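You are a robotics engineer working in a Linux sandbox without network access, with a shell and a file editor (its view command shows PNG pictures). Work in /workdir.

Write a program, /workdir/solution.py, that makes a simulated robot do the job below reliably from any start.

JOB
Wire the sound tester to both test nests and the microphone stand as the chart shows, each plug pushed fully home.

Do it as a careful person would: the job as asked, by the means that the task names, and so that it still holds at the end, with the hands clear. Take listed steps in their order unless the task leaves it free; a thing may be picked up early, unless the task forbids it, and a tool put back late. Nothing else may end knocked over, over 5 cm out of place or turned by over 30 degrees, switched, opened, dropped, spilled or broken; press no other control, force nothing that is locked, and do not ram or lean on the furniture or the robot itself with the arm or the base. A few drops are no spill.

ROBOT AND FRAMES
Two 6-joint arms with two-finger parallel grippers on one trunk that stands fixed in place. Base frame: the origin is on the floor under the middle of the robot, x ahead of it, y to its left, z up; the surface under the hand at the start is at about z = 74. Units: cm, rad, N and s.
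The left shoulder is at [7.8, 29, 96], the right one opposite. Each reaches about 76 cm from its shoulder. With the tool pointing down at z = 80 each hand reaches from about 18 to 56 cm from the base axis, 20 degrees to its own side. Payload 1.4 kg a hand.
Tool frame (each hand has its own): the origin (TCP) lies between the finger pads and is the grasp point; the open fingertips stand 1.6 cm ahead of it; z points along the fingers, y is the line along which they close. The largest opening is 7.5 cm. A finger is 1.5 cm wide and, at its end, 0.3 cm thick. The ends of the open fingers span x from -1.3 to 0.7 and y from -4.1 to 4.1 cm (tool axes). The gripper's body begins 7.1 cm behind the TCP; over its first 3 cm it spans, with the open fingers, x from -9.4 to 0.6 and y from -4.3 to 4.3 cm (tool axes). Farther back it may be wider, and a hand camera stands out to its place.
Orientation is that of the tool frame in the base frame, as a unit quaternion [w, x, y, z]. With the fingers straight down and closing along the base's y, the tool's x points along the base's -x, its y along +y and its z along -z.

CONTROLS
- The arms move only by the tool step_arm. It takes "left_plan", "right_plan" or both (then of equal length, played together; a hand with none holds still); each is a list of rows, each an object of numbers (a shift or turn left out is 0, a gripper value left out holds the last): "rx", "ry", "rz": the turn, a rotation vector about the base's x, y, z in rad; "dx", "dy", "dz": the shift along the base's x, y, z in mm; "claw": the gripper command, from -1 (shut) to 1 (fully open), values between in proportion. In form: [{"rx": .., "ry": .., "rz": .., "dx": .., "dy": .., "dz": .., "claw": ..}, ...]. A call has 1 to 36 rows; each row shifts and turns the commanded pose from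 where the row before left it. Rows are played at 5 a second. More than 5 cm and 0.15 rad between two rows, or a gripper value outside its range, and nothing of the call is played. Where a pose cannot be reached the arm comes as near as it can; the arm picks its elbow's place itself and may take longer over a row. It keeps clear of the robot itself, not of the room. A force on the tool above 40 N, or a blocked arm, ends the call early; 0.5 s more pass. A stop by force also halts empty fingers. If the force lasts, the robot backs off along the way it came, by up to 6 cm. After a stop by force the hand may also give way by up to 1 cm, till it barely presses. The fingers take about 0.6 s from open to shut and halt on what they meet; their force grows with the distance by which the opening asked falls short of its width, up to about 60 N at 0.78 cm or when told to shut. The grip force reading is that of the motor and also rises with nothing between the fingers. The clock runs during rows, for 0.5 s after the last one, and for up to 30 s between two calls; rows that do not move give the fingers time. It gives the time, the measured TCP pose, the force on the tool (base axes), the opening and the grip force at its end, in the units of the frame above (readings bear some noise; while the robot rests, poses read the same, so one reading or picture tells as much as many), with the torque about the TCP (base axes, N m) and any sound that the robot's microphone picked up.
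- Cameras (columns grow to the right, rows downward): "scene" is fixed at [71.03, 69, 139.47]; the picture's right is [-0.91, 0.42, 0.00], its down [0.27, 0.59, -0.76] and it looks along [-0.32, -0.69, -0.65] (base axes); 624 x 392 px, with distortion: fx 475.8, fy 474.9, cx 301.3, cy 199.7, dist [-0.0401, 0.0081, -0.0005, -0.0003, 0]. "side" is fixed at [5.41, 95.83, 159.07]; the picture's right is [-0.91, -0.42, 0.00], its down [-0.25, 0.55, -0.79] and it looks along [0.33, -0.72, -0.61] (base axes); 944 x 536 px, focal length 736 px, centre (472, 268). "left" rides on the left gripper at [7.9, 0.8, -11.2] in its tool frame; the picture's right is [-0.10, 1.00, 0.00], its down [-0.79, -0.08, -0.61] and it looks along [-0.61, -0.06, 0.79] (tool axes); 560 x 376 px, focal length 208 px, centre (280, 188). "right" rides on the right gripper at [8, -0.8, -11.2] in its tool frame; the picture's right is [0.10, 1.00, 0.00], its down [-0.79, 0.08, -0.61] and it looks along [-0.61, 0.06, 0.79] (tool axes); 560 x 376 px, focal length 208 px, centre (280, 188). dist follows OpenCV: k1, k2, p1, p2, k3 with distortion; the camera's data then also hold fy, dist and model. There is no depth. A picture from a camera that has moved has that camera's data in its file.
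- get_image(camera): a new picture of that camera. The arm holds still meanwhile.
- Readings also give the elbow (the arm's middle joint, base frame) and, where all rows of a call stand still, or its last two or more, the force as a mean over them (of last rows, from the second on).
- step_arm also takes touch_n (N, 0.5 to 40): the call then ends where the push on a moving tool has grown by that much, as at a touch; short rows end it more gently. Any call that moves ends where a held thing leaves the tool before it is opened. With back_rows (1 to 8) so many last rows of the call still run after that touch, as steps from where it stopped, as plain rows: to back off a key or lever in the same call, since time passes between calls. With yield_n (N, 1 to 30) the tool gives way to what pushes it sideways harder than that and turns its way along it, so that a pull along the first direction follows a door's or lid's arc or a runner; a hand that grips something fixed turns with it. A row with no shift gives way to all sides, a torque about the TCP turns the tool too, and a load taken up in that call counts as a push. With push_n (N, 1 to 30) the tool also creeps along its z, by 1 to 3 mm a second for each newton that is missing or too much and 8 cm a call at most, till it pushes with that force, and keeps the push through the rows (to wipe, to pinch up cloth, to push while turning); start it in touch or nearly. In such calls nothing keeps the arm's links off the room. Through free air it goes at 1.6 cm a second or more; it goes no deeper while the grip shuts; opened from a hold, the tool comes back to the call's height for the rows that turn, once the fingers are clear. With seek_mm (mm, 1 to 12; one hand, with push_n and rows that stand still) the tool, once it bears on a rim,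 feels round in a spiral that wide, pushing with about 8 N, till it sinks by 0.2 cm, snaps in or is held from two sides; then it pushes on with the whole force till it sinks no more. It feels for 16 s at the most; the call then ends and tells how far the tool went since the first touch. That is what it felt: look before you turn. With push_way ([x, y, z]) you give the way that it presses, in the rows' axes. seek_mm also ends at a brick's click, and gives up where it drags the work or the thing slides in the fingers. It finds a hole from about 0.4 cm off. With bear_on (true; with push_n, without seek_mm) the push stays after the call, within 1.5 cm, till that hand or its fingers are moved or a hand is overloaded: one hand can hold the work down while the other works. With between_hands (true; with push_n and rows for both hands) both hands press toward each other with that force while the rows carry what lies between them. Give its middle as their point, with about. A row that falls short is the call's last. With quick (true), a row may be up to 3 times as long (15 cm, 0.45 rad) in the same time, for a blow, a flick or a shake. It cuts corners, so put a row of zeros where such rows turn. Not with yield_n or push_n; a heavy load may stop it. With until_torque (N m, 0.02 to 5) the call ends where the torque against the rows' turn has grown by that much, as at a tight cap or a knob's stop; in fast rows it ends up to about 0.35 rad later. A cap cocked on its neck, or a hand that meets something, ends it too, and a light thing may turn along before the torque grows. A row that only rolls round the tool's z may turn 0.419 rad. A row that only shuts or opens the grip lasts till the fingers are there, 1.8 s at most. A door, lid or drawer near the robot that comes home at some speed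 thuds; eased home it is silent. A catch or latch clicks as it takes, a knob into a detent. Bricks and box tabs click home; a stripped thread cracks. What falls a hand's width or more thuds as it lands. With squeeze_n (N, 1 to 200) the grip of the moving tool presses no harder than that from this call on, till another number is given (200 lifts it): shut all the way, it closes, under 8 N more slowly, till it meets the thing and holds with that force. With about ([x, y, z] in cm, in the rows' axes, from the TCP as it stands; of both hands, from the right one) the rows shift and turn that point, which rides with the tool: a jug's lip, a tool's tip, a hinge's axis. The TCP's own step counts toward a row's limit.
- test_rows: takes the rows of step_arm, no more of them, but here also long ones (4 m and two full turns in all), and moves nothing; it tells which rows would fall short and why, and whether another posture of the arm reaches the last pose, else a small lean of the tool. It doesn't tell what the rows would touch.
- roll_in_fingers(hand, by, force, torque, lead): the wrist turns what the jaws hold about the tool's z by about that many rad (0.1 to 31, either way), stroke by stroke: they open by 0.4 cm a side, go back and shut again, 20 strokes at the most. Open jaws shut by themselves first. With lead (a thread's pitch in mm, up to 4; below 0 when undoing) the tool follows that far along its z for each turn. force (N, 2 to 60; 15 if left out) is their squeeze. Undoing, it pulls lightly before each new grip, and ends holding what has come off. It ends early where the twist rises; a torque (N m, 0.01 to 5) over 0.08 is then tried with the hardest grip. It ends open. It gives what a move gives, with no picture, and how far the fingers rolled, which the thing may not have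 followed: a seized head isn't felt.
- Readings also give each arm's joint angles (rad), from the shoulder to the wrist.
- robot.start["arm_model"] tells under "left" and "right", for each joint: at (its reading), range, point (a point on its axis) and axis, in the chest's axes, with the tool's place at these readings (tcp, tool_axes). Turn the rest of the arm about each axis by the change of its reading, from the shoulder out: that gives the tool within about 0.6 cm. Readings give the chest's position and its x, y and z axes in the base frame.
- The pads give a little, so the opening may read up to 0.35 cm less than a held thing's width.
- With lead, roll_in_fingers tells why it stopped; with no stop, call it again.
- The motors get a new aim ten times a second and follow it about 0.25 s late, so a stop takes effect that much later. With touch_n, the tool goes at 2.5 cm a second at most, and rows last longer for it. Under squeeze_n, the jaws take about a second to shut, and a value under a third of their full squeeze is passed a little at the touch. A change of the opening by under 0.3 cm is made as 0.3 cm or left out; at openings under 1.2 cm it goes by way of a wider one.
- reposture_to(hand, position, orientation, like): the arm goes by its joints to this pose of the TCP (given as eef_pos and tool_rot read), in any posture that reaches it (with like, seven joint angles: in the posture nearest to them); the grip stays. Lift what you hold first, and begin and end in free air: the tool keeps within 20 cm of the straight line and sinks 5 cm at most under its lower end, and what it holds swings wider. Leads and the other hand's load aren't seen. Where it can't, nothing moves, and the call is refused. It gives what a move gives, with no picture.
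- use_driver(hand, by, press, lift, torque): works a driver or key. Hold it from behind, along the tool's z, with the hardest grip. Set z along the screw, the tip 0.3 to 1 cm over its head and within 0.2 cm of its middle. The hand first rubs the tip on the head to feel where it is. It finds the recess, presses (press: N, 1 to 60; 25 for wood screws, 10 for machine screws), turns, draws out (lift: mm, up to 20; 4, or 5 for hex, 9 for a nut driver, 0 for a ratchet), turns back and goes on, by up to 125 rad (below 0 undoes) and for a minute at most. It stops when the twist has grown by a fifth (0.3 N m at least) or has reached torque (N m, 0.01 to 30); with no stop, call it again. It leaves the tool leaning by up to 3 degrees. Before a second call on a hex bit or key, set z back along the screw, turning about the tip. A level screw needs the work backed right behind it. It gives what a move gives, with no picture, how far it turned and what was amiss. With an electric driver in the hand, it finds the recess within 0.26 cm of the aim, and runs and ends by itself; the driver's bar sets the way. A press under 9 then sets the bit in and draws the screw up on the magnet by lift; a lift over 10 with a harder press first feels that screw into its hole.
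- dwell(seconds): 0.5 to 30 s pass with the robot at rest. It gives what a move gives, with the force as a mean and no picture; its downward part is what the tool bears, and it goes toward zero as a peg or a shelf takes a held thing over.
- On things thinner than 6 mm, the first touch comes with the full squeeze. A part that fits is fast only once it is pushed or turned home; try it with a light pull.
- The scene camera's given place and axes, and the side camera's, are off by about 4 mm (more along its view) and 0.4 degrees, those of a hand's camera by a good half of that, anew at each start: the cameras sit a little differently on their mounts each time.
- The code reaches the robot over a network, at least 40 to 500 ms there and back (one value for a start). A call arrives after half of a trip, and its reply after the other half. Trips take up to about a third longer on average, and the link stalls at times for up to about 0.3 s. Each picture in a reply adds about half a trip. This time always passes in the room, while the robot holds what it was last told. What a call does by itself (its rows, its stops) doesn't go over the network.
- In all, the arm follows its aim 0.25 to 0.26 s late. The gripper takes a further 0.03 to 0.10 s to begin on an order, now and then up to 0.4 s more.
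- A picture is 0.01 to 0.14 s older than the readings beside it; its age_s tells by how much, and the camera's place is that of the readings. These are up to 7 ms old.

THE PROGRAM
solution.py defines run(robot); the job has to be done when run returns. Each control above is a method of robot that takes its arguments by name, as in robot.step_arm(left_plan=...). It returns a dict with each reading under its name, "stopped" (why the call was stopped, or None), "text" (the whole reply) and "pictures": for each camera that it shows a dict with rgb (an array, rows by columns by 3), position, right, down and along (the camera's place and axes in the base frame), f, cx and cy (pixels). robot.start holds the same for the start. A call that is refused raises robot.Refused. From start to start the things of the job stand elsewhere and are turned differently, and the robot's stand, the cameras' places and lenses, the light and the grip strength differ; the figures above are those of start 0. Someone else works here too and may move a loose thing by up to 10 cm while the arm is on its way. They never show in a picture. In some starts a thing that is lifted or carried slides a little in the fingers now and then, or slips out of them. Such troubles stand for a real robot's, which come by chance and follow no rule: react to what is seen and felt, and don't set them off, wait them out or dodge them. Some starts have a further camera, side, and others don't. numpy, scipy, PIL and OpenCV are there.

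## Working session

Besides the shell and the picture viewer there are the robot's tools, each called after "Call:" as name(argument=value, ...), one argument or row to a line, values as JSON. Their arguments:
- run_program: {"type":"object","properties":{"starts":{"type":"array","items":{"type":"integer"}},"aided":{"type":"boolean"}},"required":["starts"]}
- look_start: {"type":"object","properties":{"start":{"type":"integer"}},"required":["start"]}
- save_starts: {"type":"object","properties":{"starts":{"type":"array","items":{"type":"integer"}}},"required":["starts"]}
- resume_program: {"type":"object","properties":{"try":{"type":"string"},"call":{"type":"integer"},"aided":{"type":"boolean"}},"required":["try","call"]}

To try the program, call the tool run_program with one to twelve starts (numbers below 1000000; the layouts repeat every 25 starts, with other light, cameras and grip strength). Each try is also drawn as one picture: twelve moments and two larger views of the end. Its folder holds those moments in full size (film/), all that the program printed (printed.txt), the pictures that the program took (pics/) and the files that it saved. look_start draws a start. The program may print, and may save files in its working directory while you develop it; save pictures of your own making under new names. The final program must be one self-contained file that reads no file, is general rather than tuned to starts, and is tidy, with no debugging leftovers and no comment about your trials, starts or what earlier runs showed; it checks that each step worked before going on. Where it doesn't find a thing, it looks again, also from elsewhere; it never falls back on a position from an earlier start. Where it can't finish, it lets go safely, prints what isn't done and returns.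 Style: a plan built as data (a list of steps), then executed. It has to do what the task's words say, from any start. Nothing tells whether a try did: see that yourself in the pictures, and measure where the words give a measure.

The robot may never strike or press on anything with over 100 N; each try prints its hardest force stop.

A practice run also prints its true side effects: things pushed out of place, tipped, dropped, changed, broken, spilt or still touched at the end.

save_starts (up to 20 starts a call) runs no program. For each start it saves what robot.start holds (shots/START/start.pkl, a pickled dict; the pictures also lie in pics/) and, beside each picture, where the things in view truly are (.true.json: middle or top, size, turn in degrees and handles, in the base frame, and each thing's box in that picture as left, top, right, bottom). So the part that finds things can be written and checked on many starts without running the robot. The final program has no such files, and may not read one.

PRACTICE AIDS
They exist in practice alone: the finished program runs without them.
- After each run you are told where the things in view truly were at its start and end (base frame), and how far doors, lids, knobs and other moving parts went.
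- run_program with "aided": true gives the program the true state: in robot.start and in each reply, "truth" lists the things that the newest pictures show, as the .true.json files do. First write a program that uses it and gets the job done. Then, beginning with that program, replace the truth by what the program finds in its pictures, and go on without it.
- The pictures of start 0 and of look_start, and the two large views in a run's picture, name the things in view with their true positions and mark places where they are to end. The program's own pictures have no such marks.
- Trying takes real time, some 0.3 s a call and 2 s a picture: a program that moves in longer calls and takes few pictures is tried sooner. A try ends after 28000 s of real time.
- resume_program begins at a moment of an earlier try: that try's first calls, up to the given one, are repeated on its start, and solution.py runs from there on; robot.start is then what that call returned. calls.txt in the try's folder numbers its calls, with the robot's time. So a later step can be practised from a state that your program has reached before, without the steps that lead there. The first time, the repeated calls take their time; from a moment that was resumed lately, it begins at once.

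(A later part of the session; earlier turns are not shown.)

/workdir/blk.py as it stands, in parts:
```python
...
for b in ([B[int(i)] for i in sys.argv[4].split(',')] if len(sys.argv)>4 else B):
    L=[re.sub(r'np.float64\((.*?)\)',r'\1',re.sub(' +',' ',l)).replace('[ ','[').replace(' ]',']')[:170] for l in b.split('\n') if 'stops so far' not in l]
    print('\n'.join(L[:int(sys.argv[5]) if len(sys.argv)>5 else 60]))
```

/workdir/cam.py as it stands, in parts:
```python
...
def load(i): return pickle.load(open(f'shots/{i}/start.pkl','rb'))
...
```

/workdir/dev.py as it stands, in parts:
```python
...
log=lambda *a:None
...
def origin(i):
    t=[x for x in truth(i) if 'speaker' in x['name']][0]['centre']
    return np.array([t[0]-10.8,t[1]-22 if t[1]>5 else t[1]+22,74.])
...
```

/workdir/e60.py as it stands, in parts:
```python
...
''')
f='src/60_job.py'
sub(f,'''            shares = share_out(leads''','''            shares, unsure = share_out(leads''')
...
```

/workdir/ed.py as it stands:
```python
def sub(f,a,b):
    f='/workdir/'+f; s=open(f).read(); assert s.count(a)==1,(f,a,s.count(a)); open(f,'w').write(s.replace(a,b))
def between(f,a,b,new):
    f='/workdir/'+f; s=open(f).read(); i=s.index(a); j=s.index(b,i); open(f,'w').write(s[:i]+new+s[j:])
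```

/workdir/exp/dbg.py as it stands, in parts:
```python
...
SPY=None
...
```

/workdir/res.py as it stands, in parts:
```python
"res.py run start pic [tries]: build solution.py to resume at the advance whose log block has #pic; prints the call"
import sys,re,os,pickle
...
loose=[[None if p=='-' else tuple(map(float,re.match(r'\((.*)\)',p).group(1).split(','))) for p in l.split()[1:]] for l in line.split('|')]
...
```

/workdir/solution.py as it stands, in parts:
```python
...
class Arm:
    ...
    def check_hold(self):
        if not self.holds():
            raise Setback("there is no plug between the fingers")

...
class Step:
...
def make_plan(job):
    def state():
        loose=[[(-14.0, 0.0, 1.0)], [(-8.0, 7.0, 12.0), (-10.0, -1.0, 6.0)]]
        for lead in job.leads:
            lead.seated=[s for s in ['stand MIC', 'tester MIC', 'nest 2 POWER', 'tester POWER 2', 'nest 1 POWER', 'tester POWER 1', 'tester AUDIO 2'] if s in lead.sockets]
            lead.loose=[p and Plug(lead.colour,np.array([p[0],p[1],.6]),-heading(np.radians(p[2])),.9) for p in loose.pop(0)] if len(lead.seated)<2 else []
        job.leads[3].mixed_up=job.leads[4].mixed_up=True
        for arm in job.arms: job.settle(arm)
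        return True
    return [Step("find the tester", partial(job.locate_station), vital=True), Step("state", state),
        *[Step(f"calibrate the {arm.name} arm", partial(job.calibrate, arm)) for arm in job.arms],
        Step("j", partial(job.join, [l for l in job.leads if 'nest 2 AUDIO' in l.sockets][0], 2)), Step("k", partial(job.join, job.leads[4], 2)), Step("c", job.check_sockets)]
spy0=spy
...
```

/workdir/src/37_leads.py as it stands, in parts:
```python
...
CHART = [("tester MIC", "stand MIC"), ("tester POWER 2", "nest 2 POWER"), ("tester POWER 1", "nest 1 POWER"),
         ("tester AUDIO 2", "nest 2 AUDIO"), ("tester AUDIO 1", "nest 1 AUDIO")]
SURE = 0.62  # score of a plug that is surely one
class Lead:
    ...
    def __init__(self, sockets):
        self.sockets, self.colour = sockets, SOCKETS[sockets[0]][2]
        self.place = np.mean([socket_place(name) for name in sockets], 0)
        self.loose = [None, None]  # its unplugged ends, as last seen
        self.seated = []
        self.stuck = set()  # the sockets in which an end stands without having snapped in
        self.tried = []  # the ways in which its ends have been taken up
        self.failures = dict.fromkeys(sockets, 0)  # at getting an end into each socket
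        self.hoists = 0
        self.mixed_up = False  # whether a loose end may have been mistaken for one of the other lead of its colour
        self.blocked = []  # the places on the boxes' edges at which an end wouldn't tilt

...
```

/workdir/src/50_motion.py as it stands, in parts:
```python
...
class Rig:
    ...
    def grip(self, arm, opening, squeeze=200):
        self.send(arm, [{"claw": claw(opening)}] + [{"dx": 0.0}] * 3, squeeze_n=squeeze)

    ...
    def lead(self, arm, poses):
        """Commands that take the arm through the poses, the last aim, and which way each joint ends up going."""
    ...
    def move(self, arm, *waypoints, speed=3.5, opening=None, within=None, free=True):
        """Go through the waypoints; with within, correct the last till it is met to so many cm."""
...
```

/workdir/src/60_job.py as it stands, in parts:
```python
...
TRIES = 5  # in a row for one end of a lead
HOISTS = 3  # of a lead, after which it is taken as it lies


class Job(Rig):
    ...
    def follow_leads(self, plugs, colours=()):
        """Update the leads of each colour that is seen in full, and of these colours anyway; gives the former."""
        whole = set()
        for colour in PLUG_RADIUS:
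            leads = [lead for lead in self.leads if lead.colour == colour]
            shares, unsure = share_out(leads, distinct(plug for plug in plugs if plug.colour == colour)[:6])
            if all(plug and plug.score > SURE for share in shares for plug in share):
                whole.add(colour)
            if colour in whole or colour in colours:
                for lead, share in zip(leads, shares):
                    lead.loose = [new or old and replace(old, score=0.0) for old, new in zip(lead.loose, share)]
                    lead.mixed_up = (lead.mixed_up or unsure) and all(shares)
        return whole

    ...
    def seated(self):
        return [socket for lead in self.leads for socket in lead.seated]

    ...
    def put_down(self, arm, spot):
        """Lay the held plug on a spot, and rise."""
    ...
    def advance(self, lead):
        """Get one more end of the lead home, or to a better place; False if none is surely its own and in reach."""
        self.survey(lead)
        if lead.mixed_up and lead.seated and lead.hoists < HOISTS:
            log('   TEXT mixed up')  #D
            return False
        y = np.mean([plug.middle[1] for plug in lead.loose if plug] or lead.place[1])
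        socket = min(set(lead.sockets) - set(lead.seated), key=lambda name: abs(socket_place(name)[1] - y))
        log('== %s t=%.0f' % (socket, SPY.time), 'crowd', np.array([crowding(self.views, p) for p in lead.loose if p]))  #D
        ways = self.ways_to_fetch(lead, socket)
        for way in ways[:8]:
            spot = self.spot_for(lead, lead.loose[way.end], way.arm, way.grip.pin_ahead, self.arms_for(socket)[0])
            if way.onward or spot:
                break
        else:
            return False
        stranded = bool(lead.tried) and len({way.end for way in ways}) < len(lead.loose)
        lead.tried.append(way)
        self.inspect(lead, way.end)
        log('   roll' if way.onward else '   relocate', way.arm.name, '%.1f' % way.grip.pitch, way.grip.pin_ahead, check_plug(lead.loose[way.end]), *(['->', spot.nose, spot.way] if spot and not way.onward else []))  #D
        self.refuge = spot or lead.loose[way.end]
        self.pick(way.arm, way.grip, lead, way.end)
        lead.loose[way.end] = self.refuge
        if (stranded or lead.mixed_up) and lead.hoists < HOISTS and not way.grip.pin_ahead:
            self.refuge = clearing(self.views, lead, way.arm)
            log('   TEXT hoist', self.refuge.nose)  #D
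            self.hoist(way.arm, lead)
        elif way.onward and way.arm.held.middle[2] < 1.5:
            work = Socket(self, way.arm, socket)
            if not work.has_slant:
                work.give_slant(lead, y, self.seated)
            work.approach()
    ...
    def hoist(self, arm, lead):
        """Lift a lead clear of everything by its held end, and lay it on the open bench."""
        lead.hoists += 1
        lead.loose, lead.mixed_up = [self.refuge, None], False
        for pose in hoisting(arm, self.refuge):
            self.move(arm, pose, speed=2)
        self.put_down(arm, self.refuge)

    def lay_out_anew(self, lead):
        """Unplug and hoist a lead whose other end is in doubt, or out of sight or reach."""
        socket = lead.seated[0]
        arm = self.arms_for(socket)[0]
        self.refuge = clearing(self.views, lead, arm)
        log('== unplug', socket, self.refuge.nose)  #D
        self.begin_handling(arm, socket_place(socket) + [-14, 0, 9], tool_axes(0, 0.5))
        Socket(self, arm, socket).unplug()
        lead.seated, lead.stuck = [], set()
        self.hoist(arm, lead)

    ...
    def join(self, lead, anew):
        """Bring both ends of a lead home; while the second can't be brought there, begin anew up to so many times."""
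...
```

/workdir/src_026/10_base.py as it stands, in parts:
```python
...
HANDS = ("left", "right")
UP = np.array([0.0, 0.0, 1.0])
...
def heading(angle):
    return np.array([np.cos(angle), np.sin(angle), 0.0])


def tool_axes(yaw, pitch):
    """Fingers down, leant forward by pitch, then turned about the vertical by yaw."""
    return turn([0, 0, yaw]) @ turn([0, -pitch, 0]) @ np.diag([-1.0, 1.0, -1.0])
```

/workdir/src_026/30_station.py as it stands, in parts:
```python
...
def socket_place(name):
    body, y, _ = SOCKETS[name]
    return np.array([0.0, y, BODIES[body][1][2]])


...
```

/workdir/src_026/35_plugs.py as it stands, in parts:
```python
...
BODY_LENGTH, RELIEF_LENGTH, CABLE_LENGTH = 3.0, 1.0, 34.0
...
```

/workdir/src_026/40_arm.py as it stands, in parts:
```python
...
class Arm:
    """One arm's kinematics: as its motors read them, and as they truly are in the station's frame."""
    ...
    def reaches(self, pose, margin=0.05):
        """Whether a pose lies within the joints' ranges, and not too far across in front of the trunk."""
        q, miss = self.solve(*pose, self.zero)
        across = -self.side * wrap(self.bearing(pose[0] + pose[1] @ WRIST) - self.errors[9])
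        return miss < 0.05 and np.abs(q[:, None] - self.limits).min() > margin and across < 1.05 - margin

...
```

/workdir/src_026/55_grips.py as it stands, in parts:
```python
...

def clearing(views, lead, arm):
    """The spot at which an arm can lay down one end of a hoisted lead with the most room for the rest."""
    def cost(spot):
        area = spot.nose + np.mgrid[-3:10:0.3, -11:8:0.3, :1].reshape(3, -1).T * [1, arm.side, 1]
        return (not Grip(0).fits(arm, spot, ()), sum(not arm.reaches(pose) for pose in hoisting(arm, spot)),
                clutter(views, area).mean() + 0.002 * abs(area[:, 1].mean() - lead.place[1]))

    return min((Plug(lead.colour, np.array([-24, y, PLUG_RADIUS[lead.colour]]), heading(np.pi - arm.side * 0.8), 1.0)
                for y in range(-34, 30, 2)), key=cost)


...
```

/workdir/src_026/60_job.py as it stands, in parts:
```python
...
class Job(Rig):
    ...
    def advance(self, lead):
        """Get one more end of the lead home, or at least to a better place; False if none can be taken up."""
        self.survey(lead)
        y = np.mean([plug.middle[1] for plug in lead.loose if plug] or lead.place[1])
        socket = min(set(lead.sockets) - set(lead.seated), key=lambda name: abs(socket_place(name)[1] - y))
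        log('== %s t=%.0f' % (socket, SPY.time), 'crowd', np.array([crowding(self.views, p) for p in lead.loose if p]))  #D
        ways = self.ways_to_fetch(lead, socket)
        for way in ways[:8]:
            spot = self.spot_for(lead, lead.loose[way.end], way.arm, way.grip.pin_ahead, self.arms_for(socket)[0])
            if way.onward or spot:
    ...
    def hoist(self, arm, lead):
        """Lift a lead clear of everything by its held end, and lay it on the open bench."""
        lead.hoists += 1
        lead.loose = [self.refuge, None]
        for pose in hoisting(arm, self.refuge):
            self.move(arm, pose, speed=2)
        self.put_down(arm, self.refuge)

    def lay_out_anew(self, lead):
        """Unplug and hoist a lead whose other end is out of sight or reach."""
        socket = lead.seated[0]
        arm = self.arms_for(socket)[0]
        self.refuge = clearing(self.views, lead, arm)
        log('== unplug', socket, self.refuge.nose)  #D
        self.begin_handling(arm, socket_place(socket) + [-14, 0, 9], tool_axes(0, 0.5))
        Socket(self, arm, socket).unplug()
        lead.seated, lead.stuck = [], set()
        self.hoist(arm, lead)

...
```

View /workdir/runs/027_start305/film.png

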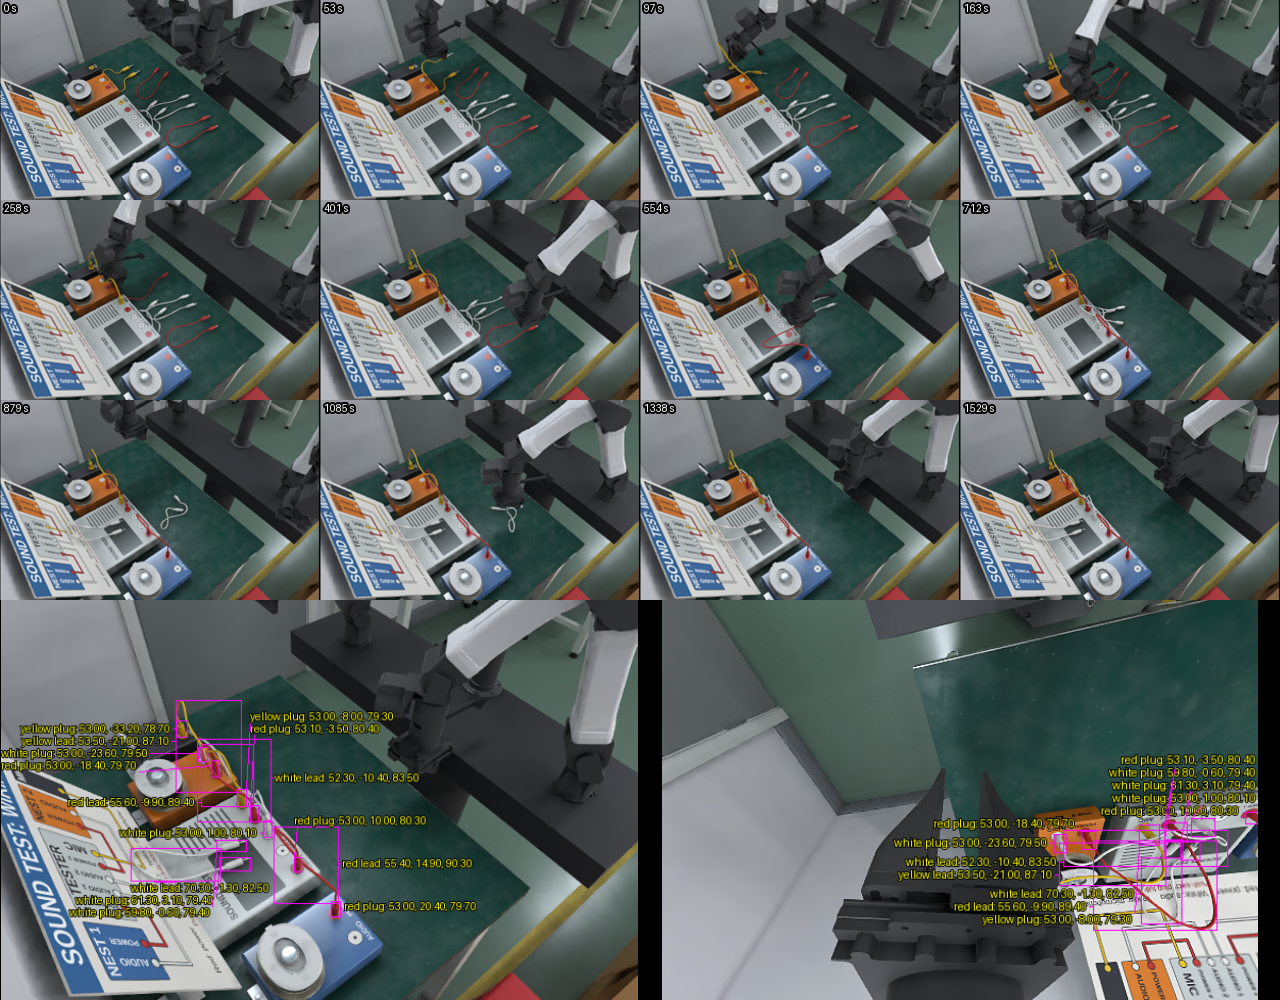

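View /workdir/start0/pics/000_side.png

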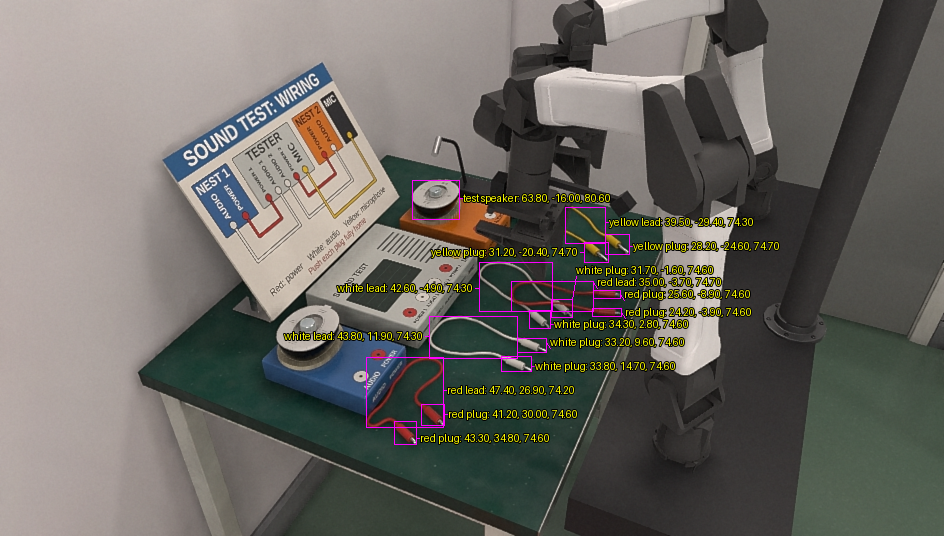

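```bash
cd /workdir && cat src/35_plugs.py | head -75; grep -n "CABLE_LENGTH\|RELIEF_LENGTH =" src/*.py | head -3; for d in runs/019_start* runs/023_start* runs/026_start*; do echo -n "$(basename $d): "; grep "^== .*AUDIO" $d/out.txt | sed 's/ t=.*//; s/== //; s/tester AUDIO /T/; s/nest \(.\) AUDIO/N\1/' | tr '\n' ' '; echo; done
```

```text
# ---------------------------------------------------------------- plugs

PLUG_RADIUS = {"red": 0.6, "white": 0.6, "yellow": 0.7}
PIN_LENGTH = {"red": 1.0, "white": 1.4, "yellow": 3.0}
PIN_RADIUS = {"red": 0.27, "white": 0.18, "yellow": 0.32}  #D
BODY_LENGTH, RELIEF_LENGTH, CABLE_LENGTH = 3.0, 1.0, 34.0


@dataclass
class Plug:
    colour: str
    nose: np.ndarray  # middle of the body's front face
    way: np.ndarray  # in which the pin points
    score: float = 0.0

    def at(self, along):
        return self.nose + np.multiply.outer(along, self.way)

    @property
    def middle(self):
        return self.at(-BODY_LENGTH / 2)

    @property
    def body(self):
        return self.at(np.linspace(0, -BODY_LENGTH, 7))

    @property
    def tip(self):
        return self.at(PIN_LENGTH[self.colour])

    @property
    def aside(self):
        return unit(np.cross(UP, self.way))

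    @property
    def dip(self):
        """The angle by which the pin points down."""
        return -np.arcsin(self.way[2])

    def moved(self, p, R):
        return Plug(self.colour, p + R @ self.nose, R @ self.way, self.score)


def paint_map(view, colour):
    """For each pixel, how like the bench or a lead of this colour it is, from 0 to 1."""
    if colour not in view.maps:
        rgb = cv2.GaussianBlur(view.rgb, (0, 0), 0.6)
        red, blue = np.moveaxis(tint(rgb)[..., :2], -1, 0)
        if colour == "bench":
            like = np.minimum((-red - 0.015) / 0.03, (0.13 - blue) / 0.03)
        elif colour == "red":
            like = np.minimum((red + 0.02) / 0.26, (blue + 0.36) / 0.1)
        elif colour == "yellow":
            bleached = np.interp(rgb[..., 1], (205, 250), (1, 3))
            like = np.minimum((-blue * bleached - 0.06) / 0.16, (0.24 - red) / 0.08)
        else:
            size = int(np.clip(4.0 * view.K[0, 0] / view.p[2], 21, 61)) | 1
            level = np.log(np.minimum(rgb[..., 0], 1.15 * rgb[..., 2]) + 20)
            ground = cv2.morphologyEx(level, cv2.MORPH_OPEN, np.ones((size, size)))
            top = cv2.dilate(level, np.ones((size // 4, size // 4)))
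            like = np.minimum((level - ground) / np.maximum(top - ground, 0.45) * 1.6 - 0.35,
                              (0.17 - np.hypot(red, blue)) / 0.07)
        view.maps[colour] = np.float32(np.clip(like, 0, 1))
    return view.maps[colour]


def lead_map(view, colour):
    """Evidence for a lead of this colour, from -0.5 to 0.5; none where the gripper or another lead is in the way."""
    if ("lead", colour) not in view.maps:
        others = np.max([paint_map(view, other) for other in ("red", "yellow") if other != colour], 0)
        hidden = np.maximum(1 - view.free, cv2.dilate(others, np.ones((2, 2))) * (1 - paint_map(view, colour)))
        view.maps["lead", colour] = paint_map(view, colour) * (1 - hidden) + 0.5 * hidden - 0.5
    return view.maps["lead", colour]
src/35_plugs.py:8:BODY_LENGTH, RELIEF_LENGTH, CABLE_LENGTH = 3.0, 1.0, 34.0
src/37_leads.py:29:                   default=0) / CABLE_LENGTH
019_start100: T2 N2 T1 N1 
019_start101: T2 T2 N2 T1 N1 
019_start102: T2 N2 N2 T1 N1 N1 N1 N1 N1 N1 N1 N1 N1 unplug T1 T1 T1 N1 N1 N1 N1 N1 N1 
019_start103: T2 N2 T1 N1 
019_start105: T2 N2 T1 N1 
019_start109: T2 T2 N2 T1 N1 
019_start111: T2 N2 T1 N1 
019_start112: T2 N2 N2 T1 N1 
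019_start113: T2 T2 N2 T1 N1 N1 unplug T1 N1 T1 T1 N1 
019_start116: T2 N2 T1 N1 
019_start117: T2 N2 N2 T1 T1 T1 T1 T1 T1 N1 N1 
019_start121: T2 N2 T1 N1 
023_start202: T2 N2 N2 T1 N1 
023_start204: T2 N2 T1 N1 
023_start206: T2 N2 T1 N1 
023_start208: T2 N2 T1 N1 
023_start210: T2 N2 N2 T1 N1 
023_start212: T2 N2 N2 T1 N1 
023_start213: T2 N2 T1 N1 N1 N1 
023_start214: T2 N2 T1 N1 
023_start216: T2 N2 T1 N1 
023_start217: T2 N2 N2 T1 N1 
023_start221: T2 N2 T1 N1 
023_start223: T2 N2 N2 T1 N1 
026_start300: T2 N2 T1 N1 
026_start301: T2 N2 T2 T1 N1 
026_start303: T2 N2 T1 N1 
026_start305: T2 N2 T1 N1 
026_start307: T2 T2 T2 T2 N2 T1 N1 
026_start309: T2 T2 N2 T1 N1 
026_start311: T2 N2 T1 N1 
026_start315: T2 N2 T1 N1 
026_start318: T2 N2 T1 N1 
026_start319: T2 N2 N2 T1 N1 
026_start320: T2 N2 T1 T1 T1 N1 
026_start322: T2 N2 T1 N1 
```

```bash
cd /workdir && python3 - <<'E'
from ed import *
f='src/60_job.py'
sub(f,'''        lead.loose, lead.mixed_up = [self.refuge, None], False
''','''        lead.loose = [self.refuge, None]
''')
sub(f,'''        if lead.mixed_up and lead.seated and lead.hoists < HOISTS:
            log('   TEXT mixed up')  #D
            return False
''','')
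sub(f,'''"""Get one more end of the lead home, or to a better place; False if none is surely its own and in reach."""''','''"""Get one more end of the lead home, or at least to a better place; False if none can be taken up."""''')
sub(f,'''HOISTS = 3  # of a lead, after which it is taken as it lies
''','')
sub(f,'''whose other end is in doubt, or out of sight or reach."""''','''whose other end is out of sight or reach."""''')
sub(f,'''        if (stranded or lead.mixed_up) and lead.hoists < HOISTS and not''','''        if lead.mixed_up and lead.seated and not way.grip.pin_ahead:
            self.tell_apart(way.arm, lead)
        elif stranded and lead.hoists < 3 and not''')
sub(f,'''    def lay_out_anew(''','''    def tell_apart(self, arm, lead):
        """Carry the held end away from the seated one: unless the cable holds it back, it is the twin lead's."""
        twin = next(other for other in self.leads if other.colour == lead.colour and other is not lead)
        try:
            for pose in stretching(arm, socket_place(lead.seated[0])):
                self.move(arm, pose, speed=1.5, free=False)
                log('    stretch', arm.pose[0], arm.pose[0] - pose[0], '%.1f' % arm.force)  #D
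        except Stopped:
            log('   TEXT tethered', arm.pose[0], SPY.misses[-1])  #D
            lead.mixed_up = twin.mixed_up = False
            self.put_down(arm, self.refuge)
        else:
            log('   TEXT not tethered')  #D
            lead.loose, self.refuge = twin.loose[:1], clearing(self.views, twin, arm)
            self.hoist(arm, twin)

    def lay_out_anew(''')
sub(f,'''                    lead.mixed_up = (lead.mixed_up or unsure) and all(shares)''','''                    lead.mixed_up = (lead.mixed_up or unsure) and sum(map(len, shares)) > 2''')
sub('src/55_grips.py','''def clearing(''','''def stretching(arm, anchor):
    """The poses that take a held end low over the bench, in small steps, to beyond its reach from an anchor."""
    rays = [[(anchor + 2 * UP - (CABLE_LENGTH + more) * heading(yaw), tool_axes(yaw / 3, 0))
             for more in (-12, -4, 0, 2, 4, 6, 8, 10)] for yaw in (-1, 1)]
    return min(rays, key=lambda poses: (not arm.reaches(poses[-1]), -arm.side * poses[-1][0][1]))


def clearing(''')
sub('src/37_leads.py',"one of the other lead of its colour","one of its twin's, the other of its colour")
E
cat > a59.py <<'E'
from dev import *
for i in (0,1,2,3,4,5,6,7):
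    st=pickle.load(open('shots/%d/start.pkl'%i,'rb')); o=origin(i)
    for n in HANDS:
        arm=Arm(n,st); arm.errors[6:9]=-o
        print(i,o,n,[(int(socket_place(s)[1]),stretching(arm,socket_place(s))[-1][0][1].round(),''.join(str(int(arm.reaches(p))) for p in stretching(arm,socket_place(s)))) for s in ('tester AUDIO 2','tester AUDIO 1','nest 1 POWER' if n=='left' else 'nest 2 POWER')])
E
python3 a59.py | sed 's/np.float64//g'; grep -n "mixed_up = False  #" src/37_leads.py | awk '{print length($0)}'
```

```text
0 [53.  6. 74.] left [(0, (37.0), '11111111'), (4, (42.0), '11111111'), (19, (56.0), '11111111')]
0 [53.  6. 74.] right [(0, (-37.0), '11111111'), (4, (-33.0), '11111111'), (-19, (-56.0), '11111111')]
1 [48. -4. 74.] left [(0, (37.0), '11111111'), (4, (42.0), '11111111'), (19, (56.0), '11111111')]
1 [48. -4. 74.] right [(0, (-37.0), '11111111'), (4, (-33.0), '11111111'), (-19, (-56.0), '11111111')]
2 [53. 16. 74.] left [(0, (37.0), '11111111'), (4, (42.0), '11111111'), (19, (56.0), '11111111')]
2 [53. 16. 74.] right [(0, (-37.0), '11111111'), (4, (-33.0), '11111111'), (-19, (-56.0), '11111111')]
3 [53.  1. 74.] left [(0, (37.0), '11111111'), (4, (42.0), '11111111'), (19, (56.0), '11111111')]
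3 [53.  1. 74.] right [(0, (-37.0), '11111111'), (4, (-33.0), '11111111'), (-19, (-56.0), '11111111')]
4 [48.  1. 74.] left [(0, (37.0), '11111111'), (4, (42.0), '11111111'), (19, (56.0), '11111111')]
4 [48.  1. 74.] right [(0, (-37.0), '11111111'), (4, (-33.0), '11111111'), (-19, (-56.0), '11111111')]
5 [53.  1. 74.] left [(0, (37.0), '11111111'), (4, (42.0), '11111111'), (19, (56.0), '11111111')]
5 [53.  1. 74.] right [(0, (-37.0), '11111111'), (4, (-33.0), '11111111'), (-19, (-56.0), '11111111')]
6 [53. -4. 74.] left [(0, (37.0), '11111111'), (4, (42.0), '11111111'), (19, (56.0), '11111111')]
6 [53. -4. 74.] right [(0, (-37.0), '11111111'), (4, (-33.0), '11111111'), (-19, (-56.0), '11111111')]
7 [48.  6. 74.] left [(0, (37.0), '11111111'), (4, (42.0), '11111111'), (19, (56.0), '11111111')]
7 [48.  6. 74.] right [(0, (-37.0), '11111111'), (4, (-33.0), '11111111'), (-19, (-56.0), '11111111')]
125
```

```bash
cd /workdir && python3 - <<'E'
from ed import *
between('src/55_grips.py','    rays = [[','def clearing','''    return [(anchor + 2 * UP - (CABLE_LENGTH + more) * heading(-arm.side), tool_axes(-0.3 * arm.side, 0))
            for more in range(-6, 12, 2)]


''')
sub('src/37_leads.py',"whether a loose end may have been mistaken for one of its twin's, the other of its colour","whether its loose ends may be confused with those of its twin, of the same colour")
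E
python3 res.py 026 305 438 "job.leads[3].mixed_up=job.leads[4].mixed_up=True" && python3 - <<'E'
from ed import *
sub('solution.py','Step("c", job.check_sockets)','Step("k", partial(job.join, job.leads[4], 2)), Step("c", job.check_sockets)')
E
```

```text
1824 solution.py
runs/026_start305 call 437 nest 2 AUDIO ['stand MIC', 'tester MIC', 'nest 2 POWER', 'tester POWER 2', 'nest 1 POWER', 'tester POWER 1', 'tester AUDIO 2'] [[(-14.0, 0.0, 1.0)], [(-8.0, 7.0, 12.0), (-10.0, -1.0, 6.0)]]
```

Call:
resume_program(
  try="026_start305",
  call=437,
  aided=true,
)

```text
start 305: the program ran to its end; ended at 1315 s after 316 calls; force stops 0; side effects: none; picture: runs/028_start305/film.png
truly, at the start (base frame, cm): red lead middle [41.0, 15.6, 74.3]; red plug middle [30.8, 20.2, 74.6], turned -101.0 degrees; red plug middle [29.8, 15.1, 74.6], turned -101.0 degrees; white lead middle [47.2, 3.9, 75.5]; white plug middle [40.6, 2.4, 74.6], turned -83.0 degrees; white plug middle [41.2, -2.7, 74.6], turned -83.0 degrees; white lead middle [40.0, 2.3, 74.5]; white plug middle [29.8, 7.2, 74.6], turned -104.0 degrees; white plug middle [28.5, 2.2, 74.6], turned -104.0 degrees; red lead middle [37.7, -11.5, 74.3]; red plug middle [27.1, -12.8, 74.6], turned -69.0 degrees; red plug middle [28.9, -17.6, 74.6], turned -69.0 degrees; yellow lead middle [47.0, -24.6, 74.3]; yellow plug middle [38.4, -21.6, 74.7], turned -88.0 degrees; yellow plug middle [38.6, -26.8, 74.7], turned -88.0 degrees; test speaker middle [63.8, 23.0, 80.6], turned -90.0 degrees
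truly, at the end (base frame, cm): red lead middle [55.8, 14.8, 90.2]; red plug middle [53.0, 20.4, 79.7], turned -109.0 degrees; red plug middle [53.0, 10.0, 80.3], turned -68.0 degrees; white lead middle [53.0, -11.6, 84.2]; white plug middle [53.0, 1.0, 80.1], turned -111.0 degrees; white plug middle [53.0, -23.6, 79.5], turned 71.0 degrees; white lead middle [51.8, 13.3, 80.6]; white plug middle [53.0, 25.6, 79.5], turned 166.0 degrees; white plug middle [53.0, 5.5, 80.1], turned -125.0 degrees; red lead middle [54.1, -9.9, 89.9]; red plug middle [53.0, -3.5, 80.4], turned -105.0 degrees; red plug middle [53.0, -18.4, 79.7], turned -66.0 degrees; yellow lead middle [53.2, -20.7, 87.2]; yellow plug middle [53.0, -8.0, 79.3], turned -38.0 degrees; yellow plug middle [53.0, -33.2, 78.7], turned -103.0 degrees; test speaker middle [63.8, 23.0, 80.6], turned -90.0 degrees
stopped in row 16 (left hand): the arm was blocked; the commanded pose is now the measured one
stopped in row 15 (left hand): the arm was blocked; the commanded pose is now the measured one
All leads are plugged in.
```

```bash
cd /workdir && cut -c1-200 runs/028_start305/out.txt | grep -v "^      F\|peck" | sed 's/np.float64//g' | head -120
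```

```text
['stopped', 'text', 'time', 'left_eef_pos', 'left_tool_rot', 'left_force', 'left_mean force', 'left_ft_torque', 'left_opening', 'left_finger_force', 'left_joint angles', 'left_elbow', 'right_eef_pos',
  survey 1 [(0.89)] #14 w (-14,0,1)0.9 | w (-8,7,13)0.9 (-10,-1,6)0.9
  margins [99.   2.9 99. ]
== nest 2 AUDIO t=728 crowd [0.06]
   inspect [(0.74), (0.79)] [True, True] #19 w(-13.9,0.4,-10)0.98 err [-0.03  0.05 -0.01] -3 tilt 72 est 74.0
   roll right 0.0 False #19 w(-13.9,0.4,-10)0.98 err [-0.03  0.05 -0.01] -3 tilt 72 est 74.0
    above #22 w(-13.9,0.3,-9)0.92 err [-0.08  0.   -0.01] -2 tilt 72 est 74.0 crowd 0.00
    contact [ 0.08 -0.16 -0.24] [1.4, 0.9, 4.7] rise 0.44 open 2.43
    shut 1.08
    stretch [-15.   -23.74   6.82] [ 0.13 -0.18  0.02] 2.5
    stretch [-16.   -25.35   6.74] [ 0.21 -0.1  -0.06] 4.6
    stretch [-17.3  -27.16   6.72] [-0.01 -0.24 -0.08] 2.8
    stretch [-18.2  -28.79   6.9 ] [ 0.17 -0.18  0.1 ] 2.9
    stretch [-19.12 -30.27   6.85] [0.33 0.03 0.05] 3.4
    stretch [-20.31 -32.1    6.93] [ 0.22 -0.12  0.13] 2.8
    stretch [-21.2  -33.75   6.88] [ 0.41 -0.09  0.08] 2.9
    stretch [-22.41 -35.48   6.8 ] [ 0.28 -0.13 -0.  ] 3.7
    stretch [-23.98 -37.17   6.77] [-0.21 -0.14 -0.03] 3.7
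   TEXT not tethered
  survey 1 [(0.87)] #48 w (-10,-3,15)0.9 | w (-24,-13,78)1.0 (-21,6,-70)0.9
  margins [99.   0.9 99. ]
== nest 2 AUDIO t=806 crowd [0.01]
   inspect [(0.83), (0.81)] [True, True] #52 w(-10.4,-3.2,7)0.92 err [0.02 0.02 0.04] 4 tilt 72 est 74.1
   roll right 0.3 False #52 w(-10.4,-3.2,7)0.92 err [0.02 0.02 0.04] 4 tilt 72 est 74.1
    above #54 w(-10.4,-3.3,8)0.84 err [ 0.07 -0.03  0.04] 5 tilt 72 est 74.1 crowd 0.00
    contact [ 0.01 -0.4  -0.21] [0.1, 0.5, 7.8] rise 0.50 open 2.38
    shut 1.06
    stretch [-14.85 -23.46   6.83] [0.27 0.1  0.03] 4.7
    stretch [-15.64 -25.2    6.75] [ 0.57  0.05 -0.05] 4.6
    stretch [-16.6  -26.63   6.75] [ 0.68  0.3  -0.05] 4.1
    stretch [-17.54 -28.5    6.84] [0.83 0.11 0.04] 3.8
    stretch [-18.84 -29.9    6.98] [0.61 0.39 0.18] 4.5
    stretch [-18.6  -31.09   6.99] [1.93 0.89 0.19] 6.5
   TEXT tethered [-18.64 -31.04   7.09] (68, (3.1954465036754747), (9.990495483208027), False)
  survey 1 [(0.9)] #75 w (-5,15,-96)0.9 | w (-24,-13,78)1.0 (-21,6,-70)0.9
== nest 2 AUDIO t=858 crowd [0.]
== unplug tester AUDIO 2 [-24.   12.    0.6]
    shut 1.08
      push -6 [ 0.23  0.04 -0.9 ] [-4. -1. -4.]
      push -9 [ 0.31  0.06 -0.77] [-4. -1. -8.]
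      push -12 [ 0.37  0.05 -0.64] [ -3.   0. -12.]
      push -15 [ 0.47  0.1  -0.5 ] [ -3.  -1. -15.]
      push -18 [ 0.52 -0.07 -0.36] [ -4.  -1. -18.]
STOP 90 stopped in row 16 (left hand): the arm was blocked; the commanded pose is now the measured one
     TEXT 90 stopped in row 16 (left hand): the arm was blocked; the commanded pose is now the measured one
      push -21 [ 0.13 -0.16 -0.65] [ 7. -2. -7.]
STOP 91 stopped in row 15 (left hand): the arm was blocked; the commanded pose is now the measured one
     TEXT 91 stopped in row 15 (left hand): the arm was blocked; the commanded pose is now the measured one
      push -24 [ 0.16 -0.05 -0.5 ] [ 1. -1. -7.]
     TEXT 92 heard: pop
      push -27 [ 9.19  0.15 28.16] [-1.  1. -3.]
  survey 2 [(0.91), (0.81)] #105 w (-23,10,93)0.9 (-22,-5,127)1.0 | w (-24,-13,77)1.0 (-21,6,-70)0.9
  margins [99.   1.9 99. ]
== tester AUDIO 2 t=937 crowd [0.01 0.  ]
   inspect [(0.74), (0.79)] [False, False] #109 w(-23.4,10.4,93)0.93 err [ 0.08 -0.   -0.1 ] 0 tilt 88 est 90.0
   roll left -0.3 False #109 w(-23.4,10.4,93)0.93 err [ 0.08 -0.   -0.1 ] 0 tilt 88 est 90.0
    above #112 w(-23.5,10.3,93)0.94 err [-0.01 -0.07 -0.1 ] 0 tilt 88 est 90.0 crowd 0.01
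    contact [-0.22  0.16 -0.09] [-0.6, 2.4, 9.3] rise 0.00 open 2.38
    shut 1.08
     before #123 q0.73 w beta 18.1 (16.9) mid [0.16 1.22] ([0.09 1.22]) op 1.08 edge [-1.92  3.76] F [ 6.  3. -0.] gap 0.00
     pressed #131 q0.73 w beta 30.1 (32.5) mid [0.18 1.02] ([0.09 1.09]) op 1.16 edge [-1.93  0.14] F [ 7.  3. -5.] gap 0.07
     after #139 q0.73 w beta 32.5 (32.5) mid [0.23 1.07] ([0.09 1.09]) op 1.08
      push 9 [-0.06 -0.18 -1.16] [-2.  0.  8.]
      push 9 [-0.02 -0.15 -1.26] [-3.  0. 12.]
      push 12 [-0.2  -0.15 -1.49] [-4.  0. 14.]
      push 15 [-0.29 -0.29 -1.91] [-6.  0. 17.]
     TEXT 151 heard: snap
      push 15 [-0.28 -0.27 -2.03] [-5.  1. 15.]
     snapped True 15
      push 15 [-0.31 -0.26 -2.06] [-7.  0. 16.]
      push 18 [-0.34 -0.3  -2.1 ] [-5.  0. 17.]
  survey 1 [(0.9)] #160 w (-24,-5,44)1.0 | w (-24,-13,77)1.0 (-21,6,-70)0.9
== nest 2 AUDIO t=1039 crowd [0.11]
   inspect [(0.83), (0.78)] [True, True] #164 w(-24.0,-5.3,44)0.94 err [ 0.05 -0.01  0.02] 0 tilt 90 est 89.0
   roll right 0.0 False #164 w(-24.0,-5.3,44)0.94 err [ 0.05 -0.01  0.02] 0 tilt 90 est 89.0
    above #166 w(-24.1,-5.3,44)1.00 err [-0.07 -0.02  0.02] 0 tilt 90 est 89.0 crowd 0.04
    contact [ 0.02  0.02 -0.21] [-1.6, -2.4, 6.9] rise 0.02 open 2.38
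    shut 1.06
     before #175 q0.74 w beta -0.8 (1.0) mid [0.07 0.92] ([0.08 0.94]) op 1.06 edge [-1.32  3.83] F [ 4. -1. -1.] gap 0.00
     pressed #181 q0.67 w beta 25.0 (29.9) mid [0.13 0.89] ([0.08 0.82]) op 1.16 edge [-2.32 -0.24] F [ 4.  0. -5.] gap 0.11
     after #188 q0.68 w beta 29.9 (29.9) mid [0.11 0.9 ] ([0.08 0.82]) op 1.08
      push 9 [-0.11 -0.15 -1.11] [-0.  0. 10.]
      push 12 [-0.3  -0.08 -1.36] [-7.  0. 16.]
      push 15 [-0.36 -0.13 -1.6 ] [-2. -0. 10.]
     TEXT 203 heard: snap
      push 18 [-0.54 -0.17 -2.04] [-1.  0. 12.]
     snapped True 18
      push 15 [-0.49 -0.16 -2.  ] [-2. -0. 12.]
      push 18 [-0.52 -0.17 -2.07] [-3. -0. 15.]
  survey 1 [(0.81)] #211 w (-24,-13,77)1.0 (-21,6,-70)0.9
== tester AUDIO 1 t=1131 crowd [0.01 0.  ]
   inspect [(0.8), (0.79)] [False, False] #216 w(-24.1,-13.3,77)0.96 err [0.09 0.07 0.  ] 0 tilt 90 est 90.0
   roll right 0.0 False #216 w(-24.1,-13.3,77)0.96 err [0.09 0.07 0.  ] 0 tilt 90 est 90.0
    above #218 w(-24.2,-13.3,77)1.01 err [0.03 0.05 0.  ] 0 tilt 90 est 90.0 crowd 0.01
    contact [-0.34 -0.1  -0.22] [-0.9, -0.8, 5.3] rise 0.00 open 2.38
    shut 1.04
     before #225 q0.81 w beta -0.5 (0.3) mid [-0.26  0.92] ([-0.22  0.93]) op 1.04 edge [-1.48  3.92] F [ 6. -5. -2.] gap -0.00
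     pressed #232 q0.77 w beta 31.8 (27.9) mid [-0.22  0.49] ([-0.22  0.8 ]) op 1.18 edge [-1.88  0.11] F [ 5. -5. -6.] gap 0.01
     after #240 q0.80 w beta 27.9 (27.9) mid [-0.18  0.56] ([-0.22  0.8 ]) op 1.10
      push 9 [-0.12  0.24 -1.13] [-5.  1. 10.]
      push 9 [-0.12 -0.07 -1.15] [-6.  1. 12.]
      push 12 [-0.19  0.31 -1.37] [-5. -0. 16.]
      push 15 [-0.21  0.06 -1.78] [-1.  1. 13.]
     TEXT 252 heard: snap
      push 15 [-0.19  0.05 -2.03] [-3.  1. 14.]
     snapped True 15
      push 15 [-0.16  0.04 -2.09] [-6.  2. 16.]
      push 18 [-0.16  0.09 -2.18] [-5.  2. 16.]
  survey 1 [(0.8)] #261 w (-20,6,-25)1.0
== nest 1 AUDIO t=1226 crowd [0.01]
   inspect [(0.73), (0.76)] [True, True] #265 w(-19.9,6.4,-24)0.80 err [0.01 0.   0.07] 0 tilt 90 est 89.9
   roll left 0.0 False #265 w(-19.9,6.4,-24)0.80 err [0.01 0.   0.07] 0 tilt 90 est 89.9
    above #267 w(-20.0,6.4,-24)1.00 err [-0.1  -0.07  0.07] 0 tilt 90 est 89.9 crowd 0.00
    contact [-0.18 -0.09 -0.05] [-0.7, 1.3, 7.7] rise 0.07 open 2.38
    shut 1.08
     before #278 q0.78 w beta -0.0 (0.2) mid [-0.08  1.02] ([-0.14  1.07]) op 1.08 edge [-1.64  4.  ] F [ 5.  0. -1.] gap -0.00
     pressed #284 q0.71 w beta 27.9 (31.3) mid [-0.14  0.84] ([-0.14  0.9 ]) op 1.16 edge [-2.53 -0.41] F [ 4. -1. -4.] gap 0.16
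     after #291 q0.70 w beta 31.3 (31.3) mid [-0.09  0.94] ([-0.14  0.9 ]) op 1.08
      push 9 [-0.05  0.01 -1.05] [ 1. -0.  9.]
      push 9 [-0.04 -0.06 -1.18] [-9.  1. 17.]
```

View /workdir/runs/028_start305/film.png

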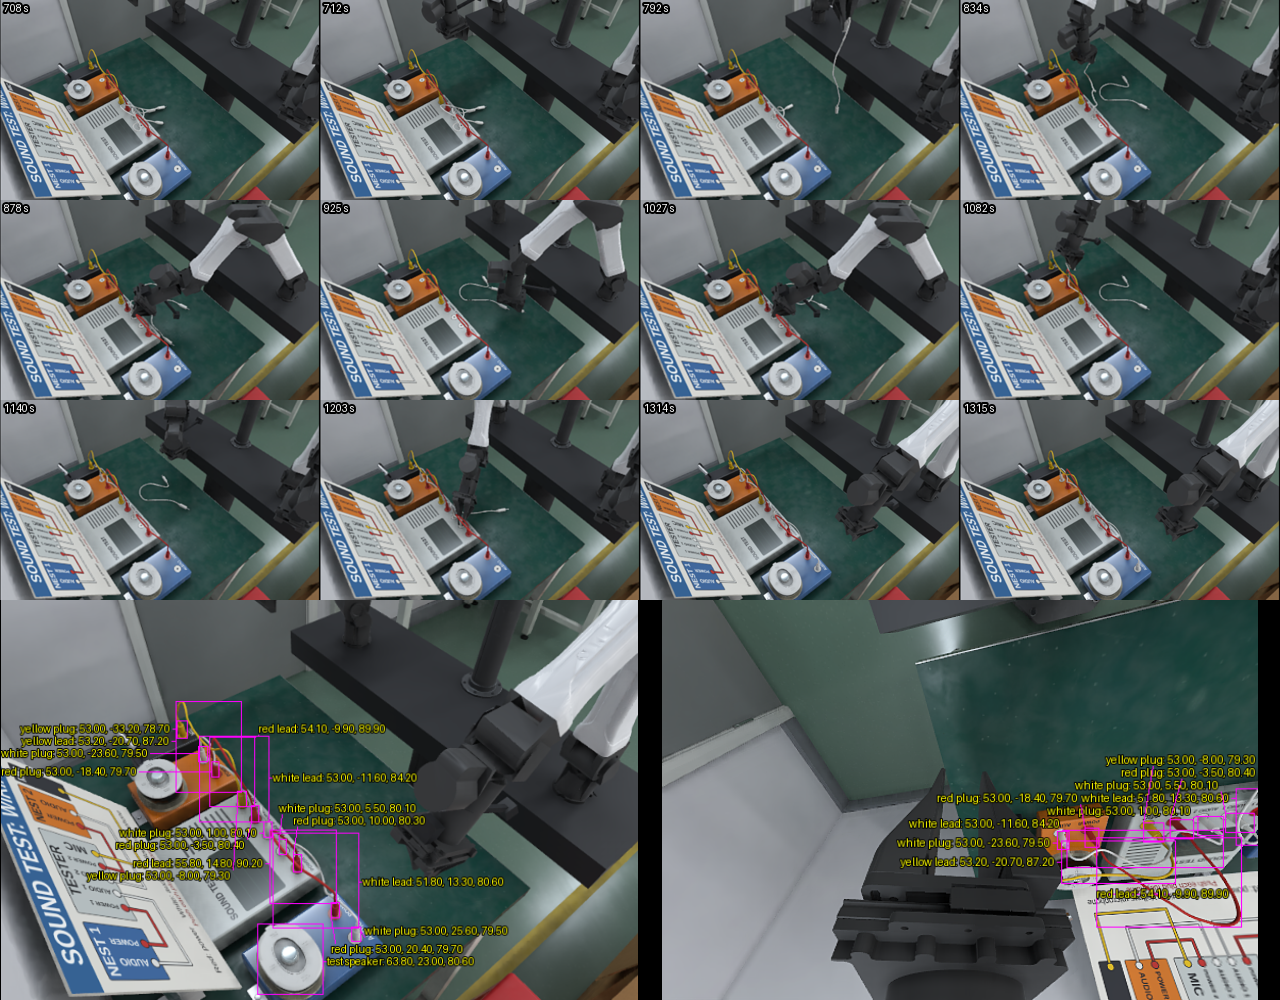

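```bash
cd /workdir && python3 - <<'E'
from ed import *
f='src/60_job.py'
sub(f,'''        if lead.mixed_up and lead.seated and not way.grip.pin_ahead:
            self.tell_apart(way.arm, lead)
''','''        if lead.mixed_up and lead.seated and not way.grip.pin_ahead and not self.is_tethered(way.arm, lead):
            twin = next(other for other in self.leads if other.colour == lead.colour and other is not lead)
            lead.loose, self.refuge = twin.loose[:1], clearing(self.views, twin, way.arm)
            self.hoist(way.arm, twin)
''')
between(f,'    def tell_apart','    def lay_out_anew','''    def is_tethered(self, arm, lead):
        """Whether the held end is this lead's own: then the cable holds it back on a way off from the seated end."""
        try:
            for pose in stretching(arm, socket_place(lead.seated[0])):
                self.move(arm, pose, speed=1.5, free=False)
        except Stopped:
            lead.mixed_up = False
        log('   TEXT tethered', not lead.mixed_up, arm.pose[0], SPY.misses[-1])  #D
        arm.check_hold()
        return not lead.mixed_up

''')
E
python3 res.py 026 305 438 "job.leads[3].mixed_up=job.leads[4].mixed_up=True" && python3 - <<'E'
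from ed import *
sub('solution.py','Step("c", job.check_sockets)','Step("k", partial(job.join, job.leads[4], 2)), Step("c", job.check_sockets)')
E
```

```text
1821 solution.py
runs/026_start305 call 437 nest 2 AUDIO ['stand MIC', 'tester MIC', 'nest 2 POWER', 'tester POWER 2', 'nest 1 POWER', 'tester POWER 1', 'tester AUDIO 2'] [[(-14.0, 0.0, 1.0)], [(-8.0, 7.0, 12.0), (-10.0, -1.0, 6.0)]]
```

Call:
resume_program(
  try="026_start305",
  call=437,
  aided=true,
)

```text
start 305: the program ran to its end; ended at 1131 s after 248 calls; force stops 0; side effects: none; picture: runs/029_start305/film.png
truly, at the start (base frame, cm): red lead middle [41.0, 15.6, 74.3]; red plug middle [30.8, 20.2, 74.6], turned -101.0 degrees; red plug middle [29.8, 15.1, 74.6], turned -101.0 degrees; white lead middle [47.2, 3.9, 75.5]; white plug middle [40.6, 2.4, 74.6], turned -83.0 degrees; white plug middle [41.2, -2.7, 74.6], turned -83.0 degrees; white lead middle [40.0, 2.3, 74.5]; white plug middle [29.8, 7.2, 74.6], turned -104.0 degrees; white plug middle [28.5, 2.2, 74.6], turned -104.0 degrees; red lead middle [37.7, -11.5, 74.3]; red plug middle [27.1, -12.8, 74.6], turned -69.0 degrees; red plug middle [28.9, -17.6, 74.6], turned -69.0 degrees; yellow lead middle [47.0, -24.6, 74.3]; yellow plug middle [38.4, -21.6, 74.7], turned -88.0 degrees; yellow plug middle [38.6, -26.8, 74.7], turned -88.0 degrees; test speaker middle [63.8, 23.0, 80.6], turned -90.0 degrees
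truly, at the end (base frame, cm): red lead middle [55.8, 14.8, 90.2]; red plug middle [53.0, 20.4, 79.7], turned -109.0 degrees; red plug middle [53.0, 10.0, 80.3], turned -68.0 degrees; white lead middle [50.2, -12.3, 85.6]; white plug middle [53.0, 1.0, 80.1], turned -127.0 degrees; white plug middle [53.0, -23.6, 79.5], turned -92.0 degrees; white lead middle [51.8, 13.4, 80.7]; white plug middle [53.0, 25.6, 79.5], turned 166.0 degrees; white plug middle [53.0, 5.5, 80.1], turned -132.0 degrees; red lead middle [54.6, -9.7, 89.8]; red plug middle [53.1, -3.5, 80.4], turned -105.0 degrees; red plug middle [53.0, -18.4, 79.7], turned -66.0 degrees; yellow lead middle [53.4, -20.6, 87.2]; yellow plug middle [53.0, -8.0, 79.3], turned -38.0 degrees; yellow plug middle [53.0, -33.2, 78.7], turned -103.0 degrees; test speaker middle [63.8, 23.0, 80.6], turned -90.0 degrees
All leads are plugged in.
```

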